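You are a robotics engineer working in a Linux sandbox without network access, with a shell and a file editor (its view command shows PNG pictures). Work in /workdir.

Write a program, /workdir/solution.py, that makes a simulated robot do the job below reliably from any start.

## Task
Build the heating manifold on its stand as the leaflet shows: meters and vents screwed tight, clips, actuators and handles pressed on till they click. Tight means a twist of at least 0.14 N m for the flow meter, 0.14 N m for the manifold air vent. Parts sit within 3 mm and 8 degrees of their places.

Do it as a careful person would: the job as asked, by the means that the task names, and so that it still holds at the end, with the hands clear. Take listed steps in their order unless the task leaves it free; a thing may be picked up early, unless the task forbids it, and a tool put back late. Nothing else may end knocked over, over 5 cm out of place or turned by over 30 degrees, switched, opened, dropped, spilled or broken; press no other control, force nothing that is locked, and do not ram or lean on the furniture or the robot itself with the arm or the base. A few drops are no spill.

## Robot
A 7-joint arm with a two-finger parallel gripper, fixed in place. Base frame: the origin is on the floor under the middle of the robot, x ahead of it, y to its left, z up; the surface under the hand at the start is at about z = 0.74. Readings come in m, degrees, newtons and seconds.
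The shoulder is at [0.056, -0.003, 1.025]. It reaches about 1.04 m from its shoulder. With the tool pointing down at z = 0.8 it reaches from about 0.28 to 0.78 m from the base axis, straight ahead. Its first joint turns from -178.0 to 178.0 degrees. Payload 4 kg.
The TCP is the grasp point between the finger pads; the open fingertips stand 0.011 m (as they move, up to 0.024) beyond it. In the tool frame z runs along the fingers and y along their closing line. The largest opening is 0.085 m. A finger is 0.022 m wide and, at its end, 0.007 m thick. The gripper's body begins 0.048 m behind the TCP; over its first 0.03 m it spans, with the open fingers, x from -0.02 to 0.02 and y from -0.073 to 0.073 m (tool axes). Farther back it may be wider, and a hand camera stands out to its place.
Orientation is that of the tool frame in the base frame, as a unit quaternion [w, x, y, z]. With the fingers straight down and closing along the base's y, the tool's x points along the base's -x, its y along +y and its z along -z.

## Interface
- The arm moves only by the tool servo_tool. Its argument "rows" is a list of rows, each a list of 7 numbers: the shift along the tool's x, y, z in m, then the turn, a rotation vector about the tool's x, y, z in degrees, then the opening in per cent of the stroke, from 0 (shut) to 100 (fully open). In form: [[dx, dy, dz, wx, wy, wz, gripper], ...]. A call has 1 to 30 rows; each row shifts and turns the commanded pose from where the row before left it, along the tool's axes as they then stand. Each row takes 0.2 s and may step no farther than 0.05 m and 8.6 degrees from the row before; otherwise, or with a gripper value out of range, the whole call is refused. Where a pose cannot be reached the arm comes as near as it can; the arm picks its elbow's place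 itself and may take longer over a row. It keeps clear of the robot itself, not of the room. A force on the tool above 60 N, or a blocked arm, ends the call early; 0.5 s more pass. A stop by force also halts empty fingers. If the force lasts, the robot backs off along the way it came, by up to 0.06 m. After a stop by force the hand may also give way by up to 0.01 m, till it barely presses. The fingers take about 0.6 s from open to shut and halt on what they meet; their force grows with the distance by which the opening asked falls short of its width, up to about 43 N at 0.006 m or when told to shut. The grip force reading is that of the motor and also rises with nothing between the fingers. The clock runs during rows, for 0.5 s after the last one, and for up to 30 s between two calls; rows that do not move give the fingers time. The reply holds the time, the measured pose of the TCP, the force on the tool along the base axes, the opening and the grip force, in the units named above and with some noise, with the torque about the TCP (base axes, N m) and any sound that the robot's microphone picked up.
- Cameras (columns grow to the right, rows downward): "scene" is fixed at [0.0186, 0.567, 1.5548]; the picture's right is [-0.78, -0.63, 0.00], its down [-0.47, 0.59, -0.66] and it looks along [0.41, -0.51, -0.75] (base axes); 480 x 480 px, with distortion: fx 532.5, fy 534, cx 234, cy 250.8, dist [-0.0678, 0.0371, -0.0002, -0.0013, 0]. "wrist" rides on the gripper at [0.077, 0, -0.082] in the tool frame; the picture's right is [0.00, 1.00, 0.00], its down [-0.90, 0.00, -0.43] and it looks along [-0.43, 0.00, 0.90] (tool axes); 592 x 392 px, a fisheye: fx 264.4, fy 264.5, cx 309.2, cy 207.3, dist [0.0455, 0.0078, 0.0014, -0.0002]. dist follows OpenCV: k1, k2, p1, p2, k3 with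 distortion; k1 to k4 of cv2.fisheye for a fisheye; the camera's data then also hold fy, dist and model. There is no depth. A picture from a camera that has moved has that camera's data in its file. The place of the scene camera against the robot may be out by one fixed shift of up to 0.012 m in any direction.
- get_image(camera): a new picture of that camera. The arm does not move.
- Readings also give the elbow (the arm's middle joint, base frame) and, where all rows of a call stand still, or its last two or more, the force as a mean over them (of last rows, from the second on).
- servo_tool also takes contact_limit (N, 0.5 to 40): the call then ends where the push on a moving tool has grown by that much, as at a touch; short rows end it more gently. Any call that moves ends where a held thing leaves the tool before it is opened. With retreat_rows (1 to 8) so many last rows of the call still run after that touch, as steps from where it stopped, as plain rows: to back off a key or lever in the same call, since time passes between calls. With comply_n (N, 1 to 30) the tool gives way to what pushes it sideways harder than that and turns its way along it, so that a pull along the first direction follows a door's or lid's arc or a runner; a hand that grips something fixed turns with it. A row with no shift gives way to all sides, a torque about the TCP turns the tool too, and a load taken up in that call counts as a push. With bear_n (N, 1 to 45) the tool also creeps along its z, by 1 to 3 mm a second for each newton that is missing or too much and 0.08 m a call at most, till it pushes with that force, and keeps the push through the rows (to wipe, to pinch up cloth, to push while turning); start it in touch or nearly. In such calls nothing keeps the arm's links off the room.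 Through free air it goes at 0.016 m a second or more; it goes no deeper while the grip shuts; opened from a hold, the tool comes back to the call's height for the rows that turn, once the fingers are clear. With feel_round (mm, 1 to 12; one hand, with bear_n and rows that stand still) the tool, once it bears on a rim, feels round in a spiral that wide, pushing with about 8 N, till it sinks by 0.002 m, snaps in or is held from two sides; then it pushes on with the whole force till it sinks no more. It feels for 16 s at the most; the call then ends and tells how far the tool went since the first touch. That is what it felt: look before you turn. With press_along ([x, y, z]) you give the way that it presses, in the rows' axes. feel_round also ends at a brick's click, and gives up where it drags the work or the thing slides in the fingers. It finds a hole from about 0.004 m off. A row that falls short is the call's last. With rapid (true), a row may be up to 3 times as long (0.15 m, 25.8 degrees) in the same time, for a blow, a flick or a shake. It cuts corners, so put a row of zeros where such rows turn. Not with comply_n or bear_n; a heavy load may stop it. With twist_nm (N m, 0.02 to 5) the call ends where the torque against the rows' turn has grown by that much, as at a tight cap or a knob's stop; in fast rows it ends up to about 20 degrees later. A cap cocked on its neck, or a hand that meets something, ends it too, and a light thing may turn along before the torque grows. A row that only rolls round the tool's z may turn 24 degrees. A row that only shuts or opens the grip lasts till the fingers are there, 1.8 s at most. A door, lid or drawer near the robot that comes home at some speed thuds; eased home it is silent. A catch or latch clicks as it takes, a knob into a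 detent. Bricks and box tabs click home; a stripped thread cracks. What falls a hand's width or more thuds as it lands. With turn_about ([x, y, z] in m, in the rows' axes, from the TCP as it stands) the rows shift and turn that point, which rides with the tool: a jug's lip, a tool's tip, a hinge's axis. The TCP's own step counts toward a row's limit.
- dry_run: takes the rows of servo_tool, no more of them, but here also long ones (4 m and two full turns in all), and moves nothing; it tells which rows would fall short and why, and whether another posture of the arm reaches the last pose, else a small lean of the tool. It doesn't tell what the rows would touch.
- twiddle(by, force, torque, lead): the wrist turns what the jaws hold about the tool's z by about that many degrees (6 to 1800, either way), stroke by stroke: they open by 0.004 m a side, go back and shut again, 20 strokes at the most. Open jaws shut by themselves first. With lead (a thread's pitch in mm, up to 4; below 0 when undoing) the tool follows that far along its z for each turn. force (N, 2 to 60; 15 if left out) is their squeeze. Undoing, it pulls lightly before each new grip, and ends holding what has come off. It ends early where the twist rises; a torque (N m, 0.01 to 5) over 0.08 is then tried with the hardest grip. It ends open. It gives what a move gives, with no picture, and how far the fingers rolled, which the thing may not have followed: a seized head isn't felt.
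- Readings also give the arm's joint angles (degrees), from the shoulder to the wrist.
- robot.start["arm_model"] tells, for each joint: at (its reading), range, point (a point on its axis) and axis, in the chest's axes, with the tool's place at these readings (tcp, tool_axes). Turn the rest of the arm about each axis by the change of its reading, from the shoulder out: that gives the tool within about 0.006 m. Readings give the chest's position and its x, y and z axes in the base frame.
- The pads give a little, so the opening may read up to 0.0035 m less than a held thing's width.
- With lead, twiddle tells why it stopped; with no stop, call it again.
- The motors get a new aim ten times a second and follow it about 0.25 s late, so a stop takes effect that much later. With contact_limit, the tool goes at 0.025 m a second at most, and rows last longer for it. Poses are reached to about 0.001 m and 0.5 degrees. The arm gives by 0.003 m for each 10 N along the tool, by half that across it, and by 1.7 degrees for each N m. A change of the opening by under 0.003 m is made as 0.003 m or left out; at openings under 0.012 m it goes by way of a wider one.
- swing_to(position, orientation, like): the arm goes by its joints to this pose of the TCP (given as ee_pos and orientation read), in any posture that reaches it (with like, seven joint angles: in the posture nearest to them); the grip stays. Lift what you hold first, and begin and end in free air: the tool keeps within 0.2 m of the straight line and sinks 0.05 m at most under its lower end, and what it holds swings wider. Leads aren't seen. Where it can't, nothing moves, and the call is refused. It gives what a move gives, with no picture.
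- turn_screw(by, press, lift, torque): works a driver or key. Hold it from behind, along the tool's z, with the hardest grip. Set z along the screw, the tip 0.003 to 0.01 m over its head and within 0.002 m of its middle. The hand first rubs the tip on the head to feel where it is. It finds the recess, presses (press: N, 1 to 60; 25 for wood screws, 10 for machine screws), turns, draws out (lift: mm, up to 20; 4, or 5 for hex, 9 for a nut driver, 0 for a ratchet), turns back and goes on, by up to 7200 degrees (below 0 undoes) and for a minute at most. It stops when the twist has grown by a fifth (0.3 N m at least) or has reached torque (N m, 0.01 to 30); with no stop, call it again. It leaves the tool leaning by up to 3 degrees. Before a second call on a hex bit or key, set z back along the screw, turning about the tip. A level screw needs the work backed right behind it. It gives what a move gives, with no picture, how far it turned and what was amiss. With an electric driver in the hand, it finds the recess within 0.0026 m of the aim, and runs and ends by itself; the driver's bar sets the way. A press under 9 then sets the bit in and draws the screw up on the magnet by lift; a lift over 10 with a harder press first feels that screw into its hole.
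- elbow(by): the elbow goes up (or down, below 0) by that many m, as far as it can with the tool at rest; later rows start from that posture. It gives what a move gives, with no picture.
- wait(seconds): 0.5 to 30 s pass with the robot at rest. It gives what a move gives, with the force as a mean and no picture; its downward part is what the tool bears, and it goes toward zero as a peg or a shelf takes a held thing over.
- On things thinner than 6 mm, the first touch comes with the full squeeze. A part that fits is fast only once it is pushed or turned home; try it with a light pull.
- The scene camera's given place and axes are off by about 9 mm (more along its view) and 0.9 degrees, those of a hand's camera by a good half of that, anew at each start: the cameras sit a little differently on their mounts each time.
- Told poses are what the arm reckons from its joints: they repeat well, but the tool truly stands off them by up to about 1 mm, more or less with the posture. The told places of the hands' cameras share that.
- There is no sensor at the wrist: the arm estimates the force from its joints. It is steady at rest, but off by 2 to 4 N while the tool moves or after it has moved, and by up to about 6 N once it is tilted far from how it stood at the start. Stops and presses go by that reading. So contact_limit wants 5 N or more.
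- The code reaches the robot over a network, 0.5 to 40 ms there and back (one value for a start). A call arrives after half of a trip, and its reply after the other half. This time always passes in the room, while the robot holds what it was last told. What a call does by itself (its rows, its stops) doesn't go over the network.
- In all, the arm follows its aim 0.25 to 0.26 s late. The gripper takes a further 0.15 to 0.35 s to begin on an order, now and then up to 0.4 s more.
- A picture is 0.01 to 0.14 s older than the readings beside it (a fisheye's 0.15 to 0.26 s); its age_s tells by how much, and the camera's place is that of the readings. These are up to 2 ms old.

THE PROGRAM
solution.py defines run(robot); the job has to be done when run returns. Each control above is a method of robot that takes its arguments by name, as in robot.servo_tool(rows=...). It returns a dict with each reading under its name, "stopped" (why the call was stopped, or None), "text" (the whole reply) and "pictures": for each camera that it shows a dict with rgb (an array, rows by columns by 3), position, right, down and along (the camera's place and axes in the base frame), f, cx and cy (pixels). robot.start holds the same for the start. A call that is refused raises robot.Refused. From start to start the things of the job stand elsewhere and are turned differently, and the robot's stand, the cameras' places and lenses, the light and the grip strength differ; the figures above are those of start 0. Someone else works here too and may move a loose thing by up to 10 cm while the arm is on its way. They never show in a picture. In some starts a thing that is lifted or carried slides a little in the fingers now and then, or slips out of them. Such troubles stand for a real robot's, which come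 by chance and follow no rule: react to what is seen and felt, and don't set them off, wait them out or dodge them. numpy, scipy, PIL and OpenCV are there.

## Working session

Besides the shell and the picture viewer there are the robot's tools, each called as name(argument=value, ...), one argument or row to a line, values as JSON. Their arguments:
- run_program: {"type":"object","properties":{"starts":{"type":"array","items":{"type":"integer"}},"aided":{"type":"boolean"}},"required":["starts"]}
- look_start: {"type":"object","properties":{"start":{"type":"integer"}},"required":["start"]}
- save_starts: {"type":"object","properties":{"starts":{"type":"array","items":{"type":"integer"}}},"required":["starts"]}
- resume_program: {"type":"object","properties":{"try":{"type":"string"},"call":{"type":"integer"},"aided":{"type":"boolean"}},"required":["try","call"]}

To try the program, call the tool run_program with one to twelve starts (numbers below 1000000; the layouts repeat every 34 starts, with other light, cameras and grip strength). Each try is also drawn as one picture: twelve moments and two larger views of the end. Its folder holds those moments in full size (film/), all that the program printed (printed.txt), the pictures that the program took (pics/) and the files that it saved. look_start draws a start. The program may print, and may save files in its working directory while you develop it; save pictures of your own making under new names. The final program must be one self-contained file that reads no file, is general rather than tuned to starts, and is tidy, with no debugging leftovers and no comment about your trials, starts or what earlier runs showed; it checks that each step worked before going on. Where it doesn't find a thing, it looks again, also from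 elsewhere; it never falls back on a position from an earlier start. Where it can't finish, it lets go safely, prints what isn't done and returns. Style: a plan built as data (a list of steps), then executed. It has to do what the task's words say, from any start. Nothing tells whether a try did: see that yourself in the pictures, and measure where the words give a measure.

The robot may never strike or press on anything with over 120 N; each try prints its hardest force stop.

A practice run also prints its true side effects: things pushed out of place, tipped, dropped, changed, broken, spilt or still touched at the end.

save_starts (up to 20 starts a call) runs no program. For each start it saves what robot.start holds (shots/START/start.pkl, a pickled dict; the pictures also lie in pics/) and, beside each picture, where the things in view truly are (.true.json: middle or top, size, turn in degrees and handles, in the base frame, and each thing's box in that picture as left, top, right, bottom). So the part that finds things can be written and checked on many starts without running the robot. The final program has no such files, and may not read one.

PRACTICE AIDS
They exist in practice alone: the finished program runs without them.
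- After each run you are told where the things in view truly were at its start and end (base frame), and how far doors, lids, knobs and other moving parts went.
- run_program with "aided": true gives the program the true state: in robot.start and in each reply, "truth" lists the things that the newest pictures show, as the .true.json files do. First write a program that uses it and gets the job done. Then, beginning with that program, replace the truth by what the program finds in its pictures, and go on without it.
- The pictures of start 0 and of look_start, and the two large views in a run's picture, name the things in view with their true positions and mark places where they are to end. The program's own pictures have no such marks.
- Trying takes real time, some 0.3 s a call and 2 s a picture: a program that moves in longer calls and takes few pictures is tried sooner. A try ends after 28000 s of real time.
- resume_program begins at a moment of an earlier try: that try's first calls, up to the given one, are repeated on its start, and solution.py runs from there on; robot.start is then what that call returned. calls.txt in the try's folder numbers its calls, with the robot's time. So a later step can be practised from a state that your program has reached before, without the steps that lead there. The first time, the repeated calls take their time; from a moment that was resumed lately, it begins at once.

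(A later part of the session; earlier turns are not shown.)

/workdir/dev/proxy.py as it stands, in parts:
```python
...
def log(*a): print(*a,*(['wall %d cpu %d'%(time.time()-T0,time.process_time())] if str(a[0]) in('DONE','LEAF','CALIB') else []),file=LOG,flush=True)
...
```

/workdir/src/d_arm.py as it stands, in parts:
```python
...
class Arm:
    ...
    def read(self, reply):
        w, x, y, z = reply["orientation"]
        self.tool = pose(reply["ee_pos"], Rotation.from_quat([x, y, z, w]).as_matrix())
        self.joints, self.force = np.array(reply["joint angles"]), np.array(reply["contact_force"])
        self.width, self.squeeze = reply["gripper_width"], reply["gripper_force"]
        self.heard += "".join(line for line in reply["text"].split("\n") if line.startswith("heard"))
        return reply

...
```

run_program(
  starts=[42,37,44,45,46,47,48,51,52],
  aided=true,
)

```text
start 42: the program ran to its end; ended at 3267 s after 1790 calls; force stops 0; side effects: none; picture: runs/039_start42/film.png
truly, at the start (base frame, m): flow bar middle [0.435, 0.292, 0.782], turned -90.0 degrees; return bar middle [0.435, -0.088, 0.782], turned -90.0 degrees; red lock ring middle [0.432, 0.101, 0.747], turned 4.0 degrees; red lock ring middle [0.498, 0.194, 0.747], turned 41.0 degrees; red lock ring middle [0.676, 0.237, 0.747], turned -63.0 degrees; saddle clip middle [0.777, 0.386, 0.748], turned 6.0 degrees; saddle clip middle [0.526, 0.393, 0.748], turned 99.0 degrees; saddle clip middle [0.543, -0.056, 0.748], turned 5.0 degrees; saddle clip middle [0.509, 0.116, 0.748], turned -15.0 degrees; flow meter middle [0.566, 0.287, 0.751], turned -121.0 degrees; valve actuator middle [0.876, -0.225, 0.76], turned -35.0 degrees; flow meter middle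 [0.718, 0.174, 0.755], turned -52.0 degrees; valve actuator middle [0.646, -0.322, 0.76], turned 163.0 degrees; flow meter middle [0.74, 0.482, 0.751], turned -97.0 degrees; valve actuator middle [0.72, -0.201, 0.76], turned 17.0 degrees; manifold air vent middle [0.661, 0.571, 0.754], turned -4.0 degrees
truly, at the end (base frame, m): flow bar middle [0.67, 0.107, 0.857], turned -90.0 degrees; return bar middle [0.58, 0.107, 0.802], turned -90.0 degrees; red lock ring middle [0.67, 0.1, 0.909], turned 2.0 degrees; red lock ring middle [0.67, 0.149, 0.909], turned 28.0 degrees; red lock ring middle [0.671, 0.05, 0.909], turned -83.0 degrees; saddle clip middle [0.67, 0.188, 0.869], turned -90.0 degrees; saddle clip middle [0.67, 0.012, 0.869], turned 90.0 degrees; saddle clip middle [0.58, 0.012, 0.814], turned 90.0 degrees; saddle clip middle [0.58, 0.188, 0.814], turned -90.0 degrees; flow meter middle [0.67, 0.15, 0.91], turned 36.0 degrees; valve actuator middle [0.58, 0.05, 0.851], turned -82.0 degrees; flow meter middle [0.67, 0.05, 0.91], turned 66.0 degrees; valve actuator middle [0.58, 0.1, 0.851], turned 75.0 degrees; flow meter middle [0.67, 0.1, 0.91], turned -180.0 degrees; valve actuator middle [0.58, 0.15, 0.851], turned -53.0 degrees; manifold air vent middle [0.67, -0.028, 0.907], turned -101.0 degrees
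Setback: the held thing left the tool; the commanded pose is now the measured one
Setback: the blue handle has slipped out
Setback: the flow meter has slipped out
The manifold is built.

start 37: the program ran to its end; ended at 2821 s after 1537 calls; force stops 0; side effects: none; picture: runs/039_start37/film.png
truly, at the start (base frame, m): flow bar middle [0.335, 0.142, 0.782], turned -90.0 degrees; return bar middle [0.335, -0.238, 0.782], turned -90.0 degrees; red lock ring middle [0.535, 0.243, 0.747], turned -87.0 degrees; red lock ring middle [0.395, 0.444, 0.747], turned -52.0 degrees; red lock ring middle [0.273, 0.042, 0.747], turned -9.0 degrees; saddle clip middle [0.348, 0.358, 0.748], turned -46.0 degrees; saddle clip middle [0.553, 0.4, 0.748], turned -95.0 degrees; saddle clip middle [0.466, -0.422, 0.748], turned -103.0 degrees; saddle clip middle [0.258, -0.172, 0.748], turned -162.0 degrees; flow meter middle [0.66, 0.129, 0.751], turned -3.0 degrees; valve actuator middle [0.619, -0.364, 0.76], turned -2.0 degrees; flow meter middle [0.675, 0.061, 0.751], turned -81.0 degrees; valve actuator middle [0.688, 0.001, 0.76], turned -82.0 degrees; flow meter middle [0.489, 0.148, 0.751], turned 124.0 degrees; valve actuator middle [0.586, -0.248, 0.76], turned 1.0 degrees; manifold air vent middle [0.723, 0.213, 0.754], turned 65.0 degrees
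truly, at the end (base frame, m): flow bar middle [0.57, -0.044, 0.857], turned -90.0 degrees; return bar middle [0.48, -0.043, 0.802], turned -90.0 degrees; red lock ring middle [0.57, 0.0, 0.909], turned -112.0 degrees; red lock ring middle [0.57, -0.1, 0.909], turned -112.0 degrees; red lock ring middle [0.57, -0.05, 0.909], turned -103.0 degrees; saddle clip middle [0.57, -0.138, 0.869], turned 90.0 degrees; saddle clip middle [0.57, 0.038, 0.869], turned 89.0 degrees; saddle clip middle [0.48, -0.138, 0.814], turned -90.0 degrees; saddle clip middle [0.48, 0.038, 0.814], turned -90.0 degrees; flow meter middle [0.57, -0.05, 0.91], turned 178.0 degrees; valve actuator middle [0.48, -0.1, 0.851], turned -82.0 degrees; flow meter middle [0.57, 0.0, 0.91], turned 1.0 degrees; valve actuator middle [0.48, 0.0, 0.851], turned -90.0 degrees; flow meter middle [0.57, -0.1, 0.91], turned 174.0 degrees; valve actuator middle [0.48, -0.05, 0.851], turned -52.0 degrees; manifold air vent middle [0.57, -0.178, 0.907], turned -116.0 degrees
Setback: something is in the way on the bench
Setback: the lock ring has slipped out
The manifold is built.

start 44: the program ran to its end; ended at 3178 s after 1724 calls; force stops 0; side effects: none; picture: runs/039_start44/film.png
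truly, at the start (base frame, m): flow bar middle [0.385, 0.292, 0.782], turned -90.0 degrees; return bar middle [0.385, -0.088, 0.782], turned -90.0 degrees; red lock ring middle [0.707, 0.432, 0.747], turned -143.0 degrees; red lock ring middle [0.558, 0.256, 0.747], turned -164.0 degrees; red lock ring middle [0.421, 0.478, 0.747], turned 175.0 degrees; saddle clip middle [0.364, 0.096, 0.748], turned 173.0 degrees; saddle clip middle [0.681, 0.072, 0.748], turned 171.0 degrees; saddle clip middle [0.629, -0.215, 0.748], turned 179.0 degrees; saddle clip middle [0.71, -0.126, 0.748], turned -51.0 degrees; flow meter middle [0.565, 0.388, 0.751], turned 113.0 degrees; valve actuator middle [0.46, 0.031, 0.76], turned 160.0 degrees; flow meter middle [0.689, 0.351, 0.751], turned 44.0 degrees; valve actuator middle [0.509, -0.221, 0.76], turned 57.0 degrees; flow meter middle [0.47, 0.278, 0.751], turned -16.0 degrees; valve actuator middle [0.686, -0.023, 0.76], turned -14.0 degrees; manifold air vent middle [0.48, 0.44, 0.754], turned -152.0 degrees
truly, at the end (base frame, m): flow bar middle [0.62, 0.107, 0.857], turned -90.0 degrees; return bar middle [0.53, 0.106, 0.802], turned -90.0 degrees; red lock ring middle [0.62, 0.151, 0.909], turned 84.0 degrees; red lock ring middle [0.619, 0.05, 0.909], turned -174.0 degrees; red lock ring middle [0.619, 0.101, 0.909], turned 128.0 degrees; saddle clip middle [0.53, 0.188, 0.814], turned -90.0 degrees; saddle clip middle [0.62, 0.012, 0.869], turned 90.0 degrees; saddle clip middle [0.62, 0.188, 0.869], turned -90.0 degrees; saddle clip middle [0.53, 0.012, 0.814], turned 90.0 degrees; flow meter middle [0.62, 0.051, 0.91], turned -175.0 degrees; valve actuator middle [0.53, 0.15, 0.851], turned -162.0 degrees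; flow meter middle [0.62, 0.101, 0.91], turned 180.0 degrees; valve actuator middle [0.53, 0.05, 0.851], turned 61.0 degrees; flow meter middle [0.62, 0.151, 0.91], turned 139.0 degrees; valve actuator middle [0.53, 0.1, 0.851], turned -53.0 degrees; manifold air vent middle [0.53, -0.028, 0.852], turned -81.0 degrees
Setback: the actuator is not where it was
The manifold is built.

start 45: the program ran to its end; ended at 2988 s after 1615 calls; force stops 0; side effects: none; picture: runs/039_start45/film.png
truly, at the start (base frame, m): flow bar middle [0.335, 0.042, 0.782], turned -90.0 degrees; return bar middle [0.41, -0.191, 0.782], turned 174.0 degrees; red lock ring middle [0.512, 0.347, 0.747], turned -96.0 degrees; red lock ring middle [0.39, 0.307, 0.747], turned -117.0 degrees; red lock ring middle [0.808, 0.127, 0.747], turned 28.0 degrees; saddle clip middle [0.403, -0.116, 0.748], turned -130.0 degrees; saddle clip middle [0.438, 0.059, 0.748], turned 44.0 degrees; saddle clip middle [0.279, -0.114, 0.748], turned 5.0 degrees; saddle clip middle [0.36, -0.558, 0.748], turned 2.0 degrees; flow meter middle [0.518, 0.015, 0.751], turned -70.0 degrees; valve actuator middle [0.656, -0.077, 0.76], turned 74.0 degrees; flow meter middle [0.399, -0.031, 0.751], turned 54.0 degrees; valve actuator middle [0.597, -0.3, 0.76], turned 1.0 degrees; flow meter middle [0.681, 0.095, 0.751], turned 109.0 degrees; valve actuator middle [0.401, -0.477, 0.76], turned 45.0 degrees; manifold air vent middle [0.542, 0.264, 0.754], turned -152.0 degrees
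truly, at the end (base frame, m): flow bar middle [0.57, -0.144, 0.857], turned -90.0 degrees; return bar middle [0.48, -0.144, 0.802], turned -90.0 degrees; red lock ring middle [0.57, -0.201, 0.909], turned -159.0 degrees; red lock ring middle [0.57, -0.151, 0.909], turned -180.0 degrees; red lock ring middle [0.57, -0.101, 0.909], turned -53.0 degrees; saddle clip middle [0.48, -0.062, 0.814], turned 90.0 degrees; saddle clip middle [0.57, -0.062, 0.869], turned 90.0 degrees; saddle clip middle [0.48, -0.238, 0.814], turned 90.0 degrees; saddle clip middle [0.57, -0.238, 0.869], turned -90.0 degrees; flow meter middle [0.57, -0.2, 0.91], turned 151.0 degrees; valve actuator middle [0.48, -0.1, 0.851], turned 30.0 degrees; flow meter middle [0.57, -0.1, 0.91], turned 166.0 degrees; valve actuator middle [0.48, -0.15, 0.851], turned -97.0 degrees; flow meter middle [0.57, -0.15, 0.91], turned 167.0 degrees; valve actuator middle [0.48, -0.2, 0.851], turned -105.0 degrees; manifold air vent middle [0.48, -0.278, 0.852], turned -111.0 degrees
Setback: the flow meter is not where it was
Setback: the actuator is not where it was
The manifold is built.

start 46: the program ran to its end; ended at 3105 s after 1728 calls; force stops 0; side effects: none; picture: runs/039_start46/film.png
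truly, at the start (base frame, m): flow bar middle [0.101, 0.443, 0.782], turned -45.0 degrees; return bar middle [0.463, 0.154, 0.776], turned -58.0 degrees; red lock ring middle [0.145, 0.53, 0.747], turned -150.0 degrees; red lock ring middle [0.171, 0.676, 0.747], turned -141.0 degrees; red lock ring middle [0.247, 0.531, 0.747], turned -178.0 degrees; saddle clip middle [-0.016, 0.661, 0.748], turned 173.0 degrees; saddle clip middle [0.346, 0.651, 0.748], turned -164.0 degrees; saddle clip middle [0.402, 0.574, 0.748], turned 6.0 degrees; saddle clip middle [0.817, 0.261, 0.748], turned 56.0 degrees; flow meter middle [0.164, 0.744, 0.751], turned -41.0 degrees; valve actuator middle [0.566, 0.431, 0.76], turned 16.0 degrees; flow meter middle [0.057, 0.726, 0.751], turned 8.0 degrees; valve actuator middle [0.719, 0.08, 0.76], turned -170.0 degrees; flow meter middle [0.277, 0.726, 0.751], turned -178.0 degrees; valve actuator middle [0.488, 0.334, 0.76], turned 155.0 degrees; manifold air vent middle [0.243, 0.3, 0.754], turned 139.0 degrees
truly, at the end (base frame, m): flow bar middle [0.398, 0.478, 0.857], turned -45.0 degrees; return bar middle [0.335, 0.415, 0.802], turned -45.0 degrees; red lock ring middle [0.367, 0.508, 0.909], turned -174.0 degrees; red lock ring middle [0.402, 0.474, 0.909], turned -167.0 degrees; red lock ring middle [0.439, 0.438, 0.909], turned 159.0 degrees; saddle clip middle [0.341, 0.536, 0.869], turned -45.0 degrees; saddle clip middle [0.277, 0.472, 0.814], turned -45.0 degrees; saddle clip middle [0.402, 0.348, 0.814], turned 135.0 degrees; saddle clip middle [0.465, 0.412, 0.869], turned 135.0 degrees; flow meter middle [0.403, 0.473, 0.91], turned -150.0 degrees; valve actuator middle [0.304, 0.446, 0.851], turned -47.0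 degrees; flow meter middle [0.438, 0.438, 0.91], turned 151.0 degrees; valve actuator middle [0.374, 0.375, 0.851], turned 135.0 degrees; flow meter middle [0.367, 0.509, 0.91], turned 79.0 degrees; valve actuator middle [0.339, 0.411, 0.851], turned -68.0 degrees; manifold air vent middle [0.429, 0.32, 0.852], turned -57.0 degrees
Setback: no free way for the arm
Setback: the air vent is not where it was
The manifold is built.

start 47: the program ran to its end; ended at 2774 s after 1491 calls; force stops 0; side effects: none; picture: runs/039_start47/film.png
truly, at the start (base frame, m): flow bar middle [0.285, 0.242, 0.782], turned -90.0 degrees; return bar middle [0.285, -0.138, 0.782], turned -90.0 degrees; red lock ring middle [0.488, 0.204, 0.747], turned -133.0 degrees; red lock ring middle [0.64, 0.136, 0.747], turned 166.0 degrees; red lock ring middle [0.656, 0.27, 0.747], turned 170.0 degrees; saddle clip middle [0.363, 0.061, 0.748], turned 11.0 degrees; saddle clip middle [0.376, 0.321, 0.748], turned -87.0 degrees; saddle clip middle [0.394, -0.139, 0.748], turned -156.0 degrees; saddle clip middle [0.528, -0.23, 0.748], turned 26.0 degrees; flow meter middle [0.617, 0.211, 0.751], turned -82.0 degrees; valve actuator middle [0.477, -0.15, 0.76], turned -113.0 degrees; flow meter middle [0.607, 0.07, 0.751], turned -174.0 degrees; valve actuator middle [0.582, -0.348, 0.76], turned -49.0 degrees; flow meter middle [0.372, 0.251, 0.751], turned 124.0 degrees; valve actuator middle [0.577, -0.117, 0.76], turned -98.0 degrees; manifold air vent middle [0.35, 0.139, 0.754], turned 6.0 degrees
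truly, at the end (base frame, m): flow bar middle [0.52, 0.056, 0.857], turned -90.0 degrees; return bar middle [0.43, 0.057, 0.802], turned -90.0 degrees; red lock ring middle [0.52, 0.0, 0.909], turned -157.0 degrees; red lock ring middle [0.521, 0.1, 0.909], turned -157.0 degrees; red lock ring middle [0.52, 0.049, 0.909], turned 147.0 degrees; saddle clip middle [0.52, -0.038, 0.869], turned -91.0 degrees; saddle clip middle [0.43, 0.138, 0.814], turned 90.0 degrees; saddle clip middle [0.43, -0.038, 0.814], turned 90.0 degrees; saddle clip middle [0.52, 0.138, 0.869], turned -90.0 degrees; flow meter middle [0.52, 0.049, 0.91], turned 171.0 degrees; valve actuator middle [0.43, 0.101, 0.851], turned -74.0 degrees; flow meter middle [0.52, 0.099, 0.91], turned 22.0 degrees; valve actuator middle [0.43, 0.001, 0.851], turned -99.0 degrees; flow meter middle [0.52, -0.001, 0.91], turned -180.0 degrees; valve actuator middle [0.43, 0.051, 0.851], turned -1.0 degrees; manifold air vent middle [0.43, -0.077, 0.852], turned -95.0 degrees
The manifold is built.

start 48: the program ran to its end; ended at 2861 s after 1590 calls; force stops 0; side effects: none; picture: runs/039_start48/film.png
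truly, at the start (base frame, m): flow bar middle [0.335, 0.192, 0.782], turned -90.0 degrees; return bar middle [0.335, -0.188, 0.782], turned -90.0 degrees; red lock ring middle [0.526, 0.202, 0.747], turned 89.0 degrees; red lock ring middle [0.412, 0.312, 0.747], turned -39.0 degrees; red lock ring middle [0.681, 0.22, 0.747], turned -50.0 degrees; saddle clip middle [0.645, 0.098, 0.748], turned -131.0 degrees; saddle clip middle [0.702, 0.285, 0.748], turned 99.0 degrees; saddle clip middle [0.502, -0.258, 0.748], turned 174.0 degrees; saddle clip middle [0.425, -0.44, 0.748], turned -147.0 degrees; flow meter middle [0.548, 0.409, 0.751], turned 122.0 degrees; valve actuator middle [0.676, -0.062, 0.76], turned -121.0 degrees; flow meter middle [0.283, 0.265, 0.751], turned 159.0 degrees; valve actuator middle [0.621, -0.16, 0.76], turned -51.0 degrees; flow meter middle [0.484, 0.309, 0.751], turned 122.0 degrees; valve actuator middle [0.651, -0.406, 0.76], turned -77.0 degrees; manifold air vent middle [0.786, 0.296, 0.754], turned 70.0 degrees
truly, at the end (base frame, m): flow bar middle [0.569, 0.006, 0.857], turned -90.0 degrees; return bar middle [0.48, 0.006, 0.802], turned -90.0 degrees; red lock ring middle [0.569, 0.049, 0.909], turned -2.0 degrees; red lock ring middle [0.57, -0.05, 0.909], turned -79.0 degrees; red lock ring middle [0.57, -0.001, 0.909], turned -67.0 degrees; saddle clip middle [0.48, 0.088, 0.814], turned -90.0 degrees; saddle clip middle [0.57, 0.088, 0.869], turned -90.0 degrees; saddle clip middle [0.48, -0.088, 0.814], turned -90.0 degrees; saddle clip middle [0.57, -0.088, 0.869], turned -90.0 degrees; flow meter middle [0.569, -0.051, 0.91], turned -179.0 degrees; valve actuator middle [0.48, 0.05, 0.851], turned -63.0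 degrees; flow meter middle [0.569, -0.001, 0.91], turned 166.0 degrees; valve actuator middle [0.48, 0.0, 0.851], turned -86.0 degrees; flow meter middle [0.569, 0.049, 0.91], turned 5.0 degrees; valve actuator middle [0.48, -0.05, 0.851], turned -115.0 degrees; manifold air vent middle [0.48, -0.128, 0.852], turned -114.0 degrees
Setback: the saddle clip has slipped out
Setback: the held thing left the tool; the commanded pose is now the measured one
Setback: the air vent is not where it was
Setback: the held thing left the tool; the commanded pose is now the measured one
The manifold is built.

start 51: the program ran to its end; ended at 2978 s after 1643 calls; force stops 0; side effects: none; picture: runs/039_start51/film.png
truly, at the start (base frame, m): flow bar middle [0.385, 0.092, 0.782], turned -90.0 degrees; return bar middle [0.342, -0.398, 0.776], turned 88.0 degrees; red lock ring middle [0.395, -0.135, 0.747], turned 133.0 degrees; red lock ring middle [0.793, 0.166, 0.747], turned -168.0 degrees; red lock ring middle [0.705, -0.102, 0.747], turned -81.0 degrees; saddle clip middle [0.711, 0.018, 0.748], turned -158.0 degrees; saddle clip middle [0.457, 0.192, 0.748], turned -120.0 degrees; saddle clip middle [0.608, -0.515, 0.748], turned 152.0 degrees; saddle clip middle [0.576, -0.299, 0.748], turned -62.0 degrees; flow meter middle [0.663, 0.268, 0.751], turned 23.0 degrees; valve actuator middle [0.521, -0.418, 0.76], turned 76.0 degrees; flow meter middle [0.443, -0.057, 0.751], turned 41.0 degrees; valve actuator middle [0.718, -0.193, 0.76], turned -26.0 degrees; flow meter middle [0.56, 0.102, 0.751], turned -100.0 degrees; valve actuator middle [0.489, -0.494, 0.76], turned -59.0 degrees; manifold air vent middle [0.469, 0.307, 0.754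], turned -169.0 degrees
truly, at the end (base frame, m): flow bar middle [0.62, -0.093, 0.857], turned -90.0 degrees; return bar middle [0.53, -0.093, 0.802], turned -90.0 degrees; red lock ring middle [0.62, -0.1, 0.909], turned 148.0 degrees; red lock ring middle [0.62, -0.15, 0.909], turned -139.0 degrees; red lock ring middle [0.62, -0.051, 0.909], turned 180.0 degrees; saddle clip middle [0.53, -0.012, 0.814], turned 90.0 degrees; saddle clip middle [0.62, -0.012, 0.869], turned 90.0 degrees; saddle clip middle [0.62, -0.188, 0.869], turned -90.0 degrees; saddle clip middle [0.53, -0.188, 0.814], turned 90.0 degrees; flow meter middle [0.62, -0.15, 0.91], turned 157.0 degrees; valve actuator middle [0.53, -0.099, 0.851], turned -91.0 degrees; flow meter middle [0.62, -0.1, 0.91], turned 167.0 degrees; valve actuator middle [0.53, -0.049, 0.851], turned -19.0 degrees; flow meter middle [0.62, -0.05, 0.91], turned 170.0 degrees; valve actuator middle [0.53, -0.149, 0.851], turned -128.0 degrees; manifold air vent middle [0.621, -0.228, 0.907], turned -129.0 degrees
The manifold is built.

start 52: the program ran to its end; ended at 3025 s after 1653 calls; force stops 0; side effects: none; picture: runs/039_start52/film.png
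truly, at the start (base frame, m): flow bar middle [0.335, 0.192, 0.782], turned -90.0 degrees; return bar middle [0.335, -0.188, 0.782], turned -90.0 degrees; red lock ring middle [0.41, 0.421, 0.747], turned 64.0 degrees; red lock ring middle [0.523, 0.186, 0.747], turned -78.0 degrees; red lock ring middle [0.454, 0.22, 0.747], turned 151.0 degrees; saddle clip middle [0.409, -0.079, 0.748], turned -16.0 degrees; saddle clip middle [0.687, 0.325, 0.748], turned 128.0 degrees; saddle clip middle [0.556, -0.344, 0.748], turned -119.0 degrees; saddle clip middle [0.448, -0.158, 0.748], turned 56.0 degrees; flow meter middle [0.669, -0.052, 0.751], turned -37.0 degrees; valve actuator middle [0.529, -0.16, 0.76], turned 130.0 degrees; flow meter middle [0.634, 0.252, 0.751], turned 160.0 degrees; valve actuator middle [0.45, -0.437, 0.76], turned -17.0 degrees; flow meter middle [0.597, 0.362, 0.751], turned 88.0 degrees; valve actuator middle [0.603, -0.253, 0.76], turned 145.0 degrees; manifold air vent middle [0.663, 0.136, 0.754], turned -130.0 degrees
truly, at the end (base frame, m): flow bar middle [0.57, 0.006, 0.857], turned -90.0 degrees; return bar middle [0.48, 0.006, 0.802], turned -90.0 degrees; red lock ring middle [0.57, -0.051, 0.909], turned 21.0 degrees; red lock ring middle [0.571, 0.05, 0.909], turned -84.0 degrees; red lock ring middle [0.57, 0.0, 0.909], turned 128.0 degrees; saddle clip middle [0.48, 0.088, 0.814], turned 90.0 degrees; saddle clip middle [0.57, 0.088, 0.869], turned -90.0 degrees; saddle clip middle [0.57, -0.088, 0.869], turned 90.0 degrees; saddle clip middle [0.48, -0.088, 0.814], turned 90.0 degrees; flow meter middle [0.57, 0.05, 0.91], turned 150.0 degrees; valve actuator middle [0.48, -0.05, 0.851], turned -95.0 degrees;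 flow meter middle [0.57, -0.05, 0.91], turned -112.0 degrees; valve actuator middle [0.48, 0.0, 0.851], turned 101.0 degrees; flow meter middle [0.57, 0.0, 0.91], turned 172.0 degrees; valve actuator middle [0.48, 0.05, 0.851], turned -63.0 degrees; manifold air vent middle [0.48, -0.128, 0.852], turned -75.0 degrees
Setback: the held thing left the tool; the commanded pose is now the measured one
The manifold is built.
```

```bash
cd /workdir; ls runs/039_start42 runs/039_start42/film; python3 -c "
from PIL import Image; import glob
for f in sorted(glob.glob('runs/039_start42/film/*'))[-3:]+['runs/039_start42/film.png']: print(f, Image.open(f).size)"; cat runs/039_start42/printed.txt | head; for s in 42 37 46 48 52; do echo == $s; grep -h -A3 -e SETBACK -e PUSH runs/039_start$s/log.txt | grep -e SETBACK -e PUSH | cut -c1-150; grep -h searched runs/039_start$s/log.txt; done
```

```text
runs/039_start42:
calls.txt
film
film.png
keep.pkl
log.txt
pics
pics.pkl
printed.txt
solution.py

runs/039_start42/film:
00_0s.png
01_55s.png
02_182s.png
03_285s.png
04_441s.png
05_836s.png
06_1028s.png
07_1412s.png
08_1736s.png
09_2215s.png
10_3096s.png
11_3267s.png
runs/039_start42/film/09_2215s.png (640, 400)
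runs/039_start42/film/10_3096s.png (640, 400)
runs/039_start42/film/11_3267s.png (640, 400)
runs/039_start42/film.png (1280, 1000)
Setback: the held thing left the tool; the commanded pose is now the measured one
Setback: the blue handle has slipped out
Setback: the flow meter has slipped out
The manifold is built.
== 42
PUSH flow meter [718. 174. 754.] [-20. -35.   0.] 35
SETBACK the held thing left the tool; the commanded pose is now the measured one 
SETBACK the blue handle has slipped out 
SETBACK the flow meter has slipped out 
  searched saddle clip [[360.0, -81.0, 8.0, 90]]
  searched blue handle [[233.0, 5.0, 8.0, 90]]
  searched flow meter [[520.0, -187.0, 11.0, 97]]
== 37
SETBACK something is in the way on the bench 
SETBACK the lock ring has slipped out 
  searched lock ring [[-273.0, -7.0, 7.0, 0]]
== 46
SETBACK no free way for the arm 
SETBACK the air vent is not where it was 
== 48
SETBACK the saddle clip has slipped out 
SETBACK the held thing left the tool; the commanded pose is now the measured one 
SETBACK the air vent is not where it was 
SETBACK the held thing left the tool; the commanded pose is now the measured one 
  searched saddle clip [[-274.0, 183.0, 8.0, 90]]
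  searched air vent [[-236.0, 100.0, 14.0, 90]]
  searched air vent [[-253.0, -2.0, 14.0, 90]]
== 52
SETBACK the held thing left the tool; the commanded pose is now the measured one 
  searched flow meter [[-392.0, -87.0, 11.0, 97]]
  searched actuator [[439.0, -238.0, 25.0, 0]]
```

View /workdir/runs/039_start42/film.png

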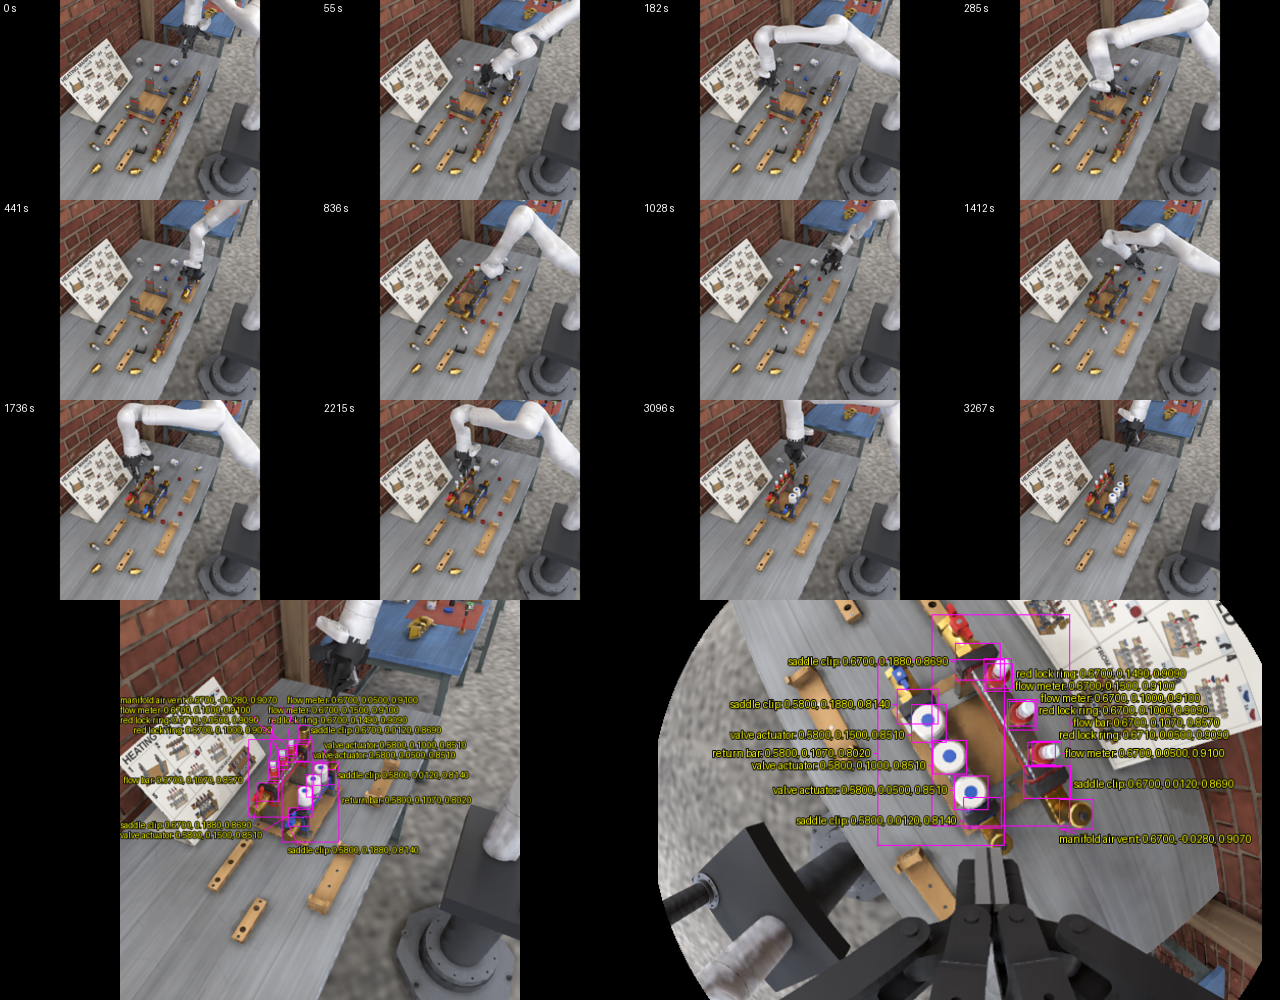

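```bash
cd /workdir && cat > dev/ends.py <<'EOF'
"""ends.py PREFIX: sheet of the last wrist pictures of a batch (tmp/m.png) + press/screw summary"""
import sys,glob,re,os
import numpy as np, cv2
from PIL import Image, ImageDraw
R=sorted(glob.glob('/workdir/runs/'+sys.argv[1]+'*'),key=lambda r:int(r.split('start')[1]))
tiles=[]
for r in R:
    P=sorted(glob.glob(r+'/pics/*wrist*.png'),key=lambda p:int(re.findall(r'\d+',os.path.basename(p))[0]))
    im=Image.open(r+'/film.png').convert('RGB').crop((720,600,1200,900))
    ImageDraw.Draw(im).text((4,4),os.path.basename(r),fill=(255,255,255)); tiles.append(im)
    if os.path.exists(r+'/log.txt'):
        L=open(r+'/log.txt').read().split('\n')
        pr=[l for l in L if l.startswith('  press')]; sc=[l for l in L if l.startswith('  screw')]
        print(os.path.basename(r),'press',len(pr),sum('snap' in l for l in pr),[float(re.findall(r'\[ *(\S+) +(\S+) +(\S+?) *\]',l)[0][2]) for l in pr],'screw',[re.findall(r' (-?\d+\.\d) ',l+' ')[-1] for l in sc],sum('torque asked' in l for l in sc),'heard',set(re.findall(r'heard: ([a-z ,]+)',' '.join(L))))
n=3; W,H=tiles[0].size; S=Image.new('RGB',(W*n,H*((len(tiles)+n-1)//n)))
for i,t in enumerate(tiles): S.paste(t,(i%n*W,i//n*H))
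S.save('/workdir/tmp/m.png')
EOF
./py dev/ends.py 039; ls runs/039_start42/pics | tail -4; ls runs/039_start42/pics | wc -l
```

```text
039_start37 press 9 9 [-1.1, -1.4, -1.1, -0.9, -1.1, -1.6, -1.1, -1.2, -0.9] screw ['-3.8', '-4.0', '-5.1', '-2.3', '-1.5'] 5 heard {'snap ', 'snap   press red handle ', 'snap   press actuator ', 'snap   press saddle clip ', 'thud stopped in row ', 'snap   press blue handle '}
039_start42 press 9 9 [-1.6, -1.9, -1.8, -2.6, -1.7, -1.7, -1.6, -1.4, -0.3] screw ['-2.7', '-3.9', '-4.8', '-3.8', '-2.8'] 5 heard {'snap ', 'snap   press red handle ', 'snap   press actuator ', 'snap   press saddle clip ', 'snap   press blue handle '}
039_start44 press 9 9 [-2.0, -2.0, -1.6, -1.8, -1.8, -1.8, -1.9, -1.7, -1.5] screw ['-3.0', '-3.3', '-4.6', '-3.6', '-3.4'] 5 heard {'snap ', 'snap   press red handle ', 'snap   press actuator ', 'snap   press saddle clip ', 'snap   press blue handle '}
039_start45 press 9 9 [-1.2, -0.2, -0.7, -1.2, -1.4, -1.5, -1.3, -1.4, -1.1] screw ['-5.0', '-4.0', '-3.6', '-3.3', '-4.1'] 5 heard {'snap ', 'snap   press red handle ', 'snap   press actuator ', 'snap   press saddle clip ', 'snap   press blue handle '}
039_start46 press 9 9 [-1.0, -0.6, -0.8, -0.5, -0.8, -1.3, -0.8, -0.8, -1.1] screw ['-4.0', '-6.2', '-4.3', '-4.2', '-3.9'] 5 heard {'snap ', 'snap   press red handle ', 'snap   press actuator ', 'snap   press saddle clip ', 'snap   press blue handle '}
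039_start47 press 9 9 [-1.4, -1.3, -1.3, -1.1, -1.2, -1.6, -1.2, -1.4, -1.1] screw ['-3.3', '-4.1', '-4.1', '-3.4', '-2.5'] 5 heard {'snap ', 'snap   press red handle ', 'snap   press actuator ', 'snap   press saddle clip ', 'snap   press blue handle '}
039_start48 press 9 9 [-0.9, -1.3, -1.0, -0.8, -1.2, -1.3, -1.6, -1.4, -1.2] screw ['-3.2', '-4.0', '-4.4', '-3.0', '-2.4'] 5 heard {'snap ', 'snap   press red handle ', 'snap   press actuator ', 'snap   press saddle clip ', 'snap   press blue handle '}
039_start51 press 9 9 [-1.3, -1.3, -1.3, -1.4, -1.8, -1.8, -1.4, -1.5, -1.5] screw ['-3.6', '-3.6', '-4.1', '-3.4', '-3.5'] 5 heard {'snap ', 'snap   press red handle ', 'snap   press actuator ', 'snap   press saddle clip ', 'snap   press blue handle '}
039_start52 press 9 9 [-0.1, -0.5, -0.5, -0.9, -0.0, -0.8, -0.8, -0.6, -0.8] screw ['-5.6', '-5.0', '-3.7', '-3.8', '-5.2'] 5 heard {'snap ', 'snap   press red handle ', 'snap   press actuator ', 'snap   press saddle clip ', 'snap   press blue handle '}
992_wrist.json
992_wrist.png
999_wrist.json
999_wrist.png
496
```

```bash
cd /workdir && grep -n -B14 -A3 "SETBACK something" runs/039_start37/log.txt | cut -c1-200; grep -n -B6 -A3 "SETBACK no free" runs/039_start46/log.txt | cut -c1-200
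```

```text
452-422 swing swing<travel<carry 686.2 [297.5 301.  824.3] F [-0.4, 0.8, 0.5] q [46, 49, -1, 84, -6, 79, 88] w 0.0508 18.9
453-423 swing swing<travel<carry 688.3 [325.8 307.7 826.9] F [0.7, 1.9, 1.3] q [58, 52, -2, 80, 14, 82, 61] w 0.0508 18.1
454-424 swing swing<travel<carry 690.4 [357.7 365.1 809.5] F [0.6, 0.8, 0.4] q [71, 58, -1, 75, 33, 82, 33] w 0.0508 18.6
455-426 PIC 71 view<look_at_load<carry
456-  inhand saddle clip 234 0.37
457-427 servo order<move<settle 692.8 [357.8 365.2 794.1] F [0.6, 2.2, 1.8] w 0.0508 18.7
458-428 servo order<move<settle 693.7 [357.9 365.1 795.1] F [0.6, 2.0, 1.4] w 0.0508 18.9
459-429 servo order<move<settle 694.6 [357.9 365.1 795. ] F [0.6, 2.0, 1.4] w 0.0508 18.6
460-430 servo order<move<settle 695.6 [356.4 365.4 794.9] F [0.8, 1.4, 2.0] w 0.0508 18.7
461-431 servo order<move<settle 696.5 [357.8 364.9 794.8] F [0.4, 1.4, 2.1] w 0.0508 18.3
462-432 servo order<move<settle 697.4 [357.5 365.9 793.8] F [0.6, 1.3, 1.9] w 0.0508 18.5
463-433 servo order<move<lower 699.2 [357.4 365.  783. ] F [-0.8, 0.5, 2.8] w 0.0508 18.5 stopped in row 6: TOUCH
464-434 servo order<hold<lower_to 700.4 [357.4 365.1 783. ] F [-0.6, 0.5, 2.5] w 0.0508 18.9
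465-  set saddle clip True [-0.  -0.1  8.4] [-0.6  0.5  2.5] heard: snap
466:SETBACK something is in the way on the bench 
467-435 servo order<move<rise 702.3 [357.1 365.6 833.3] F [0.2, 1.0, 1.4] w 0.0508 18.7
468-437 PIC 72 view<look_at_load<lay_down
469-  inhand saddle clip 234 0.37
1176-1090 servo order<hold<jaws 1848.0 [  4.8 564.4 767.6] F [1.0, 2.2, 1.4] w 0.0139 18.5
1177-1091 servo order<hold<grip 1848.9 [  4.8 564.4 767.6] F [1.0, 2.2, 1.3] w 0.0139 18.2
1178-1093 PIC 153 view<pick<set_on
1179-1094 servo order<move<pick 1851.4 [  4.9 564.1 782.5] F [0.2, 1.0, 2.1] w 0.0139 18.4
1180-1095 servo order<move<rise 1852.7 [  5.1 563.7 823.1] F [-0.4, 0.7, 0.4] w 0.0139 18.6
1181-1096 servo order<move<travel 1853.9 [  4.3 563.9 862.3] F [-0.8, 0.9, 1.4] w 0.0139 18.3
1182:SETBACK no free way for the arm 
1183-1098 PIC 154 view<look_at_load<lay_down
1184-  inhand flow meter 309 0.63
1185-1100 PIC 155 view<look_at_load<lay_down
```

View /workdir/tmp/m.png

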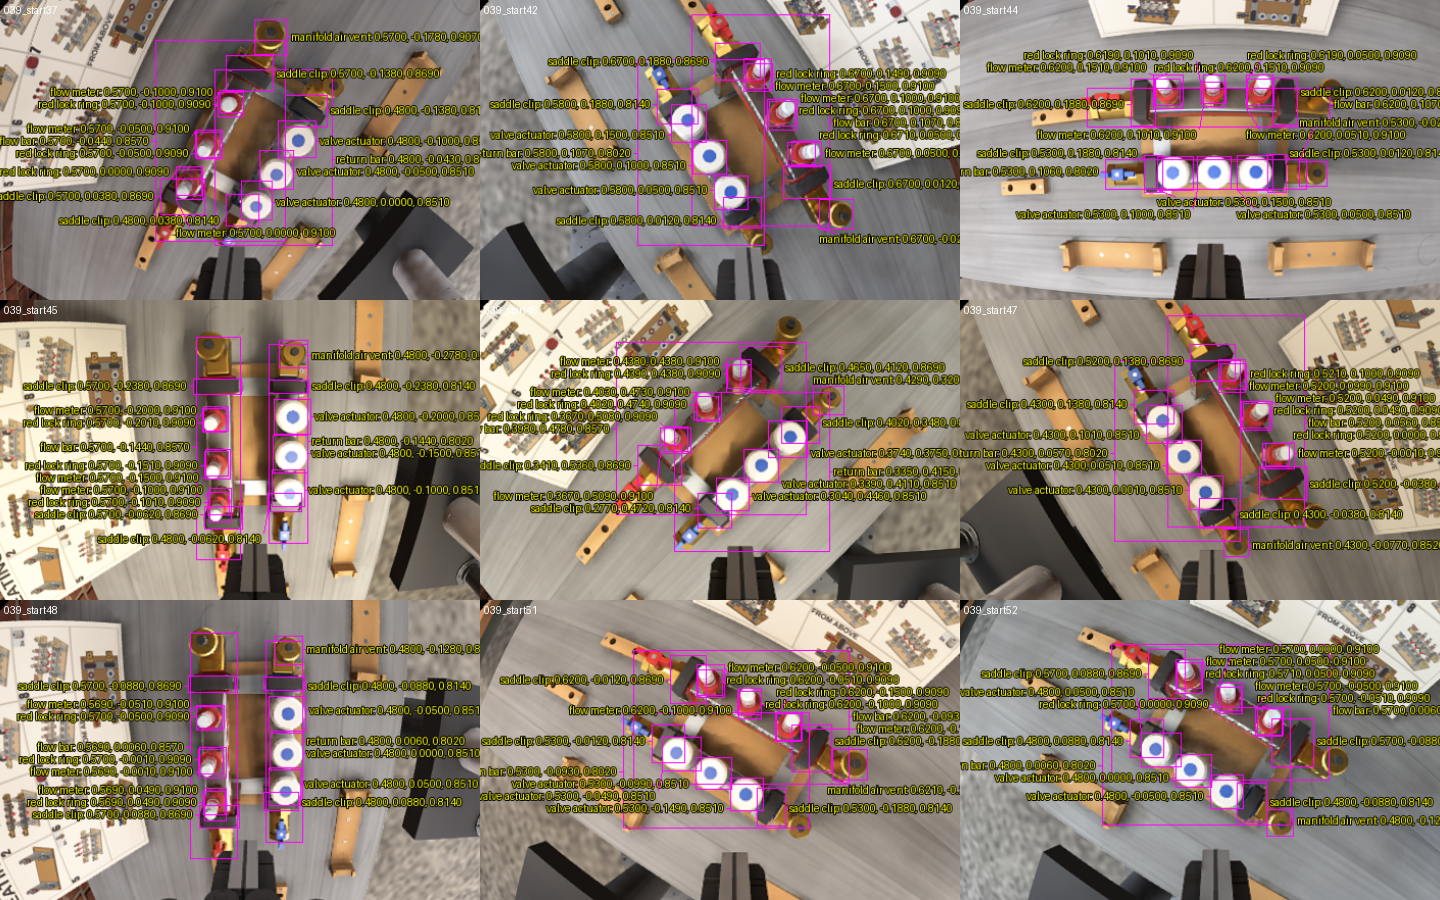

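```bash
cd /workdir && sed -n 425,500p runs/039_start37/log.txt | cut -c1-170 | grep -v settle; grep -n -B8 -A25 "thud" runs/039_start37/log.txt | cut -c1-170 | head -60
```

```text
  press saddle clip [-0.4  0.4 -1.1] [-4.2 -0.4 14.9] heard: snap
399 servo order<move<rise 646.5 [570.6  39.6 964.3] F [-0.4, -0.1, 1.3] w 0.0 37.9
400 servo order<move<rise 647.4 [570.7  38.4 970.7] F [0.2, -0.3, 1.9] w 0.0 37.7
402 PIC 66 view<mount<attempt
DONE saddle clip 4 resume 401 wall 675 cpu 81
403 swing swing<travel<look_at 652.0 [320.3 372.8 854.6] F [0.0, -0.2, 0.4] q [55, 33, 0, 101, 0, 47, -85] w 0.0 38.2
405 PIC 67 view<look_at<look_round
406 swing swing<travel<look_at 657.0 [311.  342.5 852.5] F [0.7, 0.5, 1.5] q [65, 34, -1, 103, 22, 52, -21] w 0.0 37.3
408 PIC 68 view<look_at<look_round
  recheck cradle  4.17 1.19 [-0.8  0.9  0. ]
  recheck holder  0.76 1.91 [-0.4  0.3  0. ]
  recheck saddle clip * 0.33 1.46 [-0.7  0.8  0. ]
  recheck air vent  1.14 1.88 [-0.5 -0.7  0. ]
  recheck lock ring  1.01 1.09 [-0.2  0.4 -0. ]
MOVE saddle clip False cost 2.7 lean 44 45 w 0.051000000000000004 [354. 354. 748.] [366. 350. 740.]
409 swing swing<travel<reach_round 668.4 [365.3 341.8 813.9] F [-0.4, -0.6, -0.4] q [20, 50, -3, 96, -44, 62, 144] w 0.0 37.9
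410 servo order<hold<jaws 669.9 [365.3 341.7 813.9] F [-0.5, -0.6, -0.3] w 0.0634 0.0
412 PIC 69 view<reach_round<pick
  hover saddle clip 0.33 0.63 [ 0.1 -1.   0. ] 0.1
414 servo order<move<lower 675.4 [365.4 340.7 764.9] F [-0.3, 0.1, -0.5] w 0.0634 0.1
415 servo order<hold<reach_round 676.3 [365.4 340.7 765. ] F [-0.3, 0.1, -0.4] w 0.0634 0.0
416 servo order<hold<jaws 677.9 [365.6 340.8 765.1] F [-1.1, -0.5, -0.1] w 0.0508 18.7
417 servo order<hold<grip 678.8 [365.6 340.8 765.1] F [-0.9, -0.4, 0.0] w 0.0508 19.0
419 PIC 70 view<pick<shift_thing
420 servo order<move<pick 681.4 [365.5 340.6 780.3] F [-0.6, 0.1, -0.6] w 0.0508 19.1
421 servo order<move<rise 682.7 [366.  340.7 820.1] F [-0.8, -0.5, 0.0] w 0.0508 18.3
422 swing swing<travel<carry 686.2 [297.5 301.  824.3] F [-0.4, 0.8, 0.5] q [46, 49, -1, 84, -6, 79, 88] w 0.0508 18.9
423 swing swing<travel<carry 688.3 [325.8 307.7 826.9] F [0.7, 1.9, 1.3] q [58, 52, -2, 80, 14, 82, 61] w 0.0508 18.1
424 swing swing<travel<carry 690.4 [357.7 365.1 809.5] F [0.6, 0.8, 0.4] q [71, 58, -1, 75, 33, 82, 33] w 0.0508 18.6
426 PIC 71 view<look_at_load<carry
  inhand saddle clip 234 0.37
433 servo order<move<lower 699.2 [357.4 365.  783. ] F [-0.8, 0.5, 2.8] w 0.0508 18.5 stopped in row 6: TOUCH
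434 servo order<hold<lower_to 700.4 [357.4 365.1 783. ] F [-0.6, 0.5, 2.5] w 0.0508 18.9
  set saddle clip True [-0.  -0.1  8.4] [-0.6  0.5  2.5] heard: snap
SETBACK something is in the way on the bench 
435 servo order<move<rise 702.3 [357.1 365.6 833.3] F [0.2, 1.0, 1.4] w 0.0508 18.7
437 PIC 72 view<look_at_load<lay_down
  inhand saddle clip 234 0.37
438 swing swing<travel<carry 705.4 [351.  358.  809.1] F [0.8, 0.4, 0.3] q [77, 49, -1, 100, 52, 60, 33] w 0.0508 18.8
440 PIC 73 view<look_at_load<carry
  inhand saddle clip 234 0.38
442 servo order<move<lower 709.6 [351.4 358.4 783.2] F [-0.1, 0.5, 1.2] w 0.0508 18.7 stopped in row 7: TOUCH
443 servo order<hold<lower_to 710.7 [351.5 358.4 783.3] F [0.2, 0.4, 0.7] w 0.0508 19.0
  set saddle clip True [ 0.3 -0.6  8.7] [0.2 0.4 0.7] heard: snap
444 servo order<move<rise 712.6 [350.9 358.5 833. ] F [1.4, -0.6, 0.2] w 0.0508 18.3
446 PIC 74 view<look_at_load<lay_down
  inhand saddle clip 234 0.39
447 swing swing<travel<carry 716.5 [348.9 289.9 831.2] F [0.0, 2.0, 2.5] q [55, 52, 0, 78, 13, 84, 6] w 0.0508 18.1
448 swing swing<travel<carry 719.0 [383.  350.2 810. ] F [-0.3, 0.9, 0.6] q [33, 65, 0, 58, -23, 97, -27] w 0.0508 18.8
450 PIC 75 view<look_at_load<carry
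  inhand saddle clip 234 0.66
452 servo order<move<lower 723.2 [382.9 350.3 783.2] F [-0.6, 1.0, 1.7] w 0.0508 18.7 stopped in row 7: TOUCH
453 servo order<hold<lower_to 724.3 [383.  350.3 783.2] F [-0.5, 1.2, 1.6] w 0.0508 18.3
  set saddle clip True [ 0.1 -0.2  8.6] [-0.5  1.2  1.6] heard: snap
454 servo order<move<rise 726.3 [383.2 349.9 832.7] F [-0.7, 1.1, 0.2] w 0.0508 18.3
456 PIC 76 view<look_at_load<lay_down
  inhand saddle clip 234 0.61
457 swing swing<travel<carry 730.8 [366.  367.3 810.1] F [0.3, 2.7, 0.6] q [62, 67, 0, 53, 20, 101, 24] w 0.0508 18.4
459 PIC 77 view<look_at_load<carry
  inhand saddle clip 234 0.41
466 servo order<move<lower 739.6 [366.2 368.3 783. ] F [0.1, 0.8, 2.6] w 0.0508 18.6 stopped in row 7: TOUCH
1072-993 servo order<move<settle 1818.3 [480.  192.7 795.3] F [-0.2, 0.5, 0.8] w 0.0374 0.1
1073-994 servo order<move<lower 1821.2 [480.3 193.  765.5] F [-0.5, 0.4, 0.4] w 0.0374 0.0
1074-995 servo order<hold<reach_round 1822.1 [480.4 193.1 765.7] F [-0.5, 0.4, 0.4] w 0.0374 0.2
1075-996 servo order<hold<jaws 1823.4 [480.4 193.1 765.9] F [-0.5, 0.3, 0.5] w 0.0248 17.9
1076-997 servo order<hold<grip 1824.3 [480.5 193.1 765.9] F [-0.5, 0.4, 0.6] w 0.0248 17.7
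1077-999 PIC 145 view<pick<set_on
1078-1000 servo order<move<pick 1827.0 [480.1 193.  780.9] F [-2.1, -0.4, -0.5] w 0.0248 17.8
1079-1001 servo order<move<rise 1828.3 [480.6 193.2 820.6] F [-0.8, -1.4, -0.1] w 0.0248 17.1
1080:1002 servo order<move<travel 1829.6 [480.4 192.9 898.4] F [-2.1, -0.3, -0.4] w 0.0216 0.1 heard: thud stopped in row 4: the held thing left the tool; the commanded p
1081-1003 swing swing<travel<carry 1832.1 [ 570.8  -44.  1065.9] F [-1.3, 0.6, 0.2] q [-4, 28, 1, 65, -1, 86, -85] w 0.0216 0.1
1082-1004 servo order<move<travel 1833.6 [570.7 -44.  985.6] F [-1.4, -0.7, 1.3] w 0.0216 0.1
1083-1006 PIC 146 view<look_at_load<carry
1084-1007 servo order<hold<jaws 1835.6 [570.8 -44.  985.9] F [-1.3, -0.8, 1.3] w 0.0216 0.0
1085-1008 servo order<hold<grip 1836.5 [570.8 -44.  986. ] F [-1.3, -0.7, 1.3] w 0.0216 0.1
1086-1009 servo order<hold<jaws 1837.8 [570.8 -44.  986. ] F [-1.4, -0.8, 1.4] w 0.0 38.0
1087-1010 servo order<hold<grip 1838.8 [570.8 -44.  986. ] F [-1.5, -0.9, 1.3] w 0.0 37.8
1088-SETBACK the lock ring has slipped out 
1089-1011 servo order<move<rise 1840.7 [ 571.2  -43.6 1035.6] F [-2.1, 0.1, 0.0] w 0.0 37.9
1090-1012 swing swing<travel<look_at 1842.3 [526.1  60.6 982.8] F [-1.4, 0.1, 0.3] q [8, 25, 1, 86, 0, 69, -97] w 0.0 38.3
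1091-1013 servo order<move<travel 1843.6 [525.4  60.4 943.5] F [-1.0, 0.0, 0.5] w 0.0 37.5
1092-1015 PIC 147 view<look_at<look_round
1093-1016 swing swing<travel<look_at 1846.8 [511.  141.8 898.8] F [-1.2, 1.3, 1.1] q [37, 44, 2, 80, 27, 80, -105] w 0.0 37.2
1094-1018 PIC 148 view<look_at<look_round
1095-1019 swing swing<travel<look_at 1850.9 [492.3  55.8 940. ] F [-0.7, -0.6, -0.4] q [12, 13, 4, 116, 3, 33, -131] w 0.0 37.7
1096-1021 PIC 149 view<look_at<look_round
1097-1022 servo order<move<travel 1853.1 [492.5  55.7 980.8] F [-1.8, -1.1, -0.4] w 0.0 37.8
1098-1023 swing swing<travel<look_at 1856.3 [ 551.8 -163.2 1020.3] F [-1.5, -1.2, -0.1] q [-26, 36, 3, 64, -17, 89, -120] w 0.0 37.8
1099-1024 servo order<move<travel 1857.8 [ 551.8 -163.3  940.5] F [-2.1, -0.6, 0.4] w 0.0 37.6
1100-1026 PIC 150 view<look_at<look_round
1101-1027 swing swing<travel<look_at 1864.7 [ 511.3 -199.5  929. ] F [-2.4, -1.1, -2.2] q [-41, 47, -1, 68, -26, 90, -14] w 0.0 37.3
1102-1029 PIC 151 view<look_at<look_round
1103-1030 swing swing<travel<look_at 1873.6 [ 525.4 -205.2  926.6] F [-2.3, -0.3, -0.8] q [-34, 40, -1, 75, -15, 76, 128] w 0.0 37.7
1104-1032 PIC 152 view<look_at<look_round
1105-  seated? lock ring 0.0
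```

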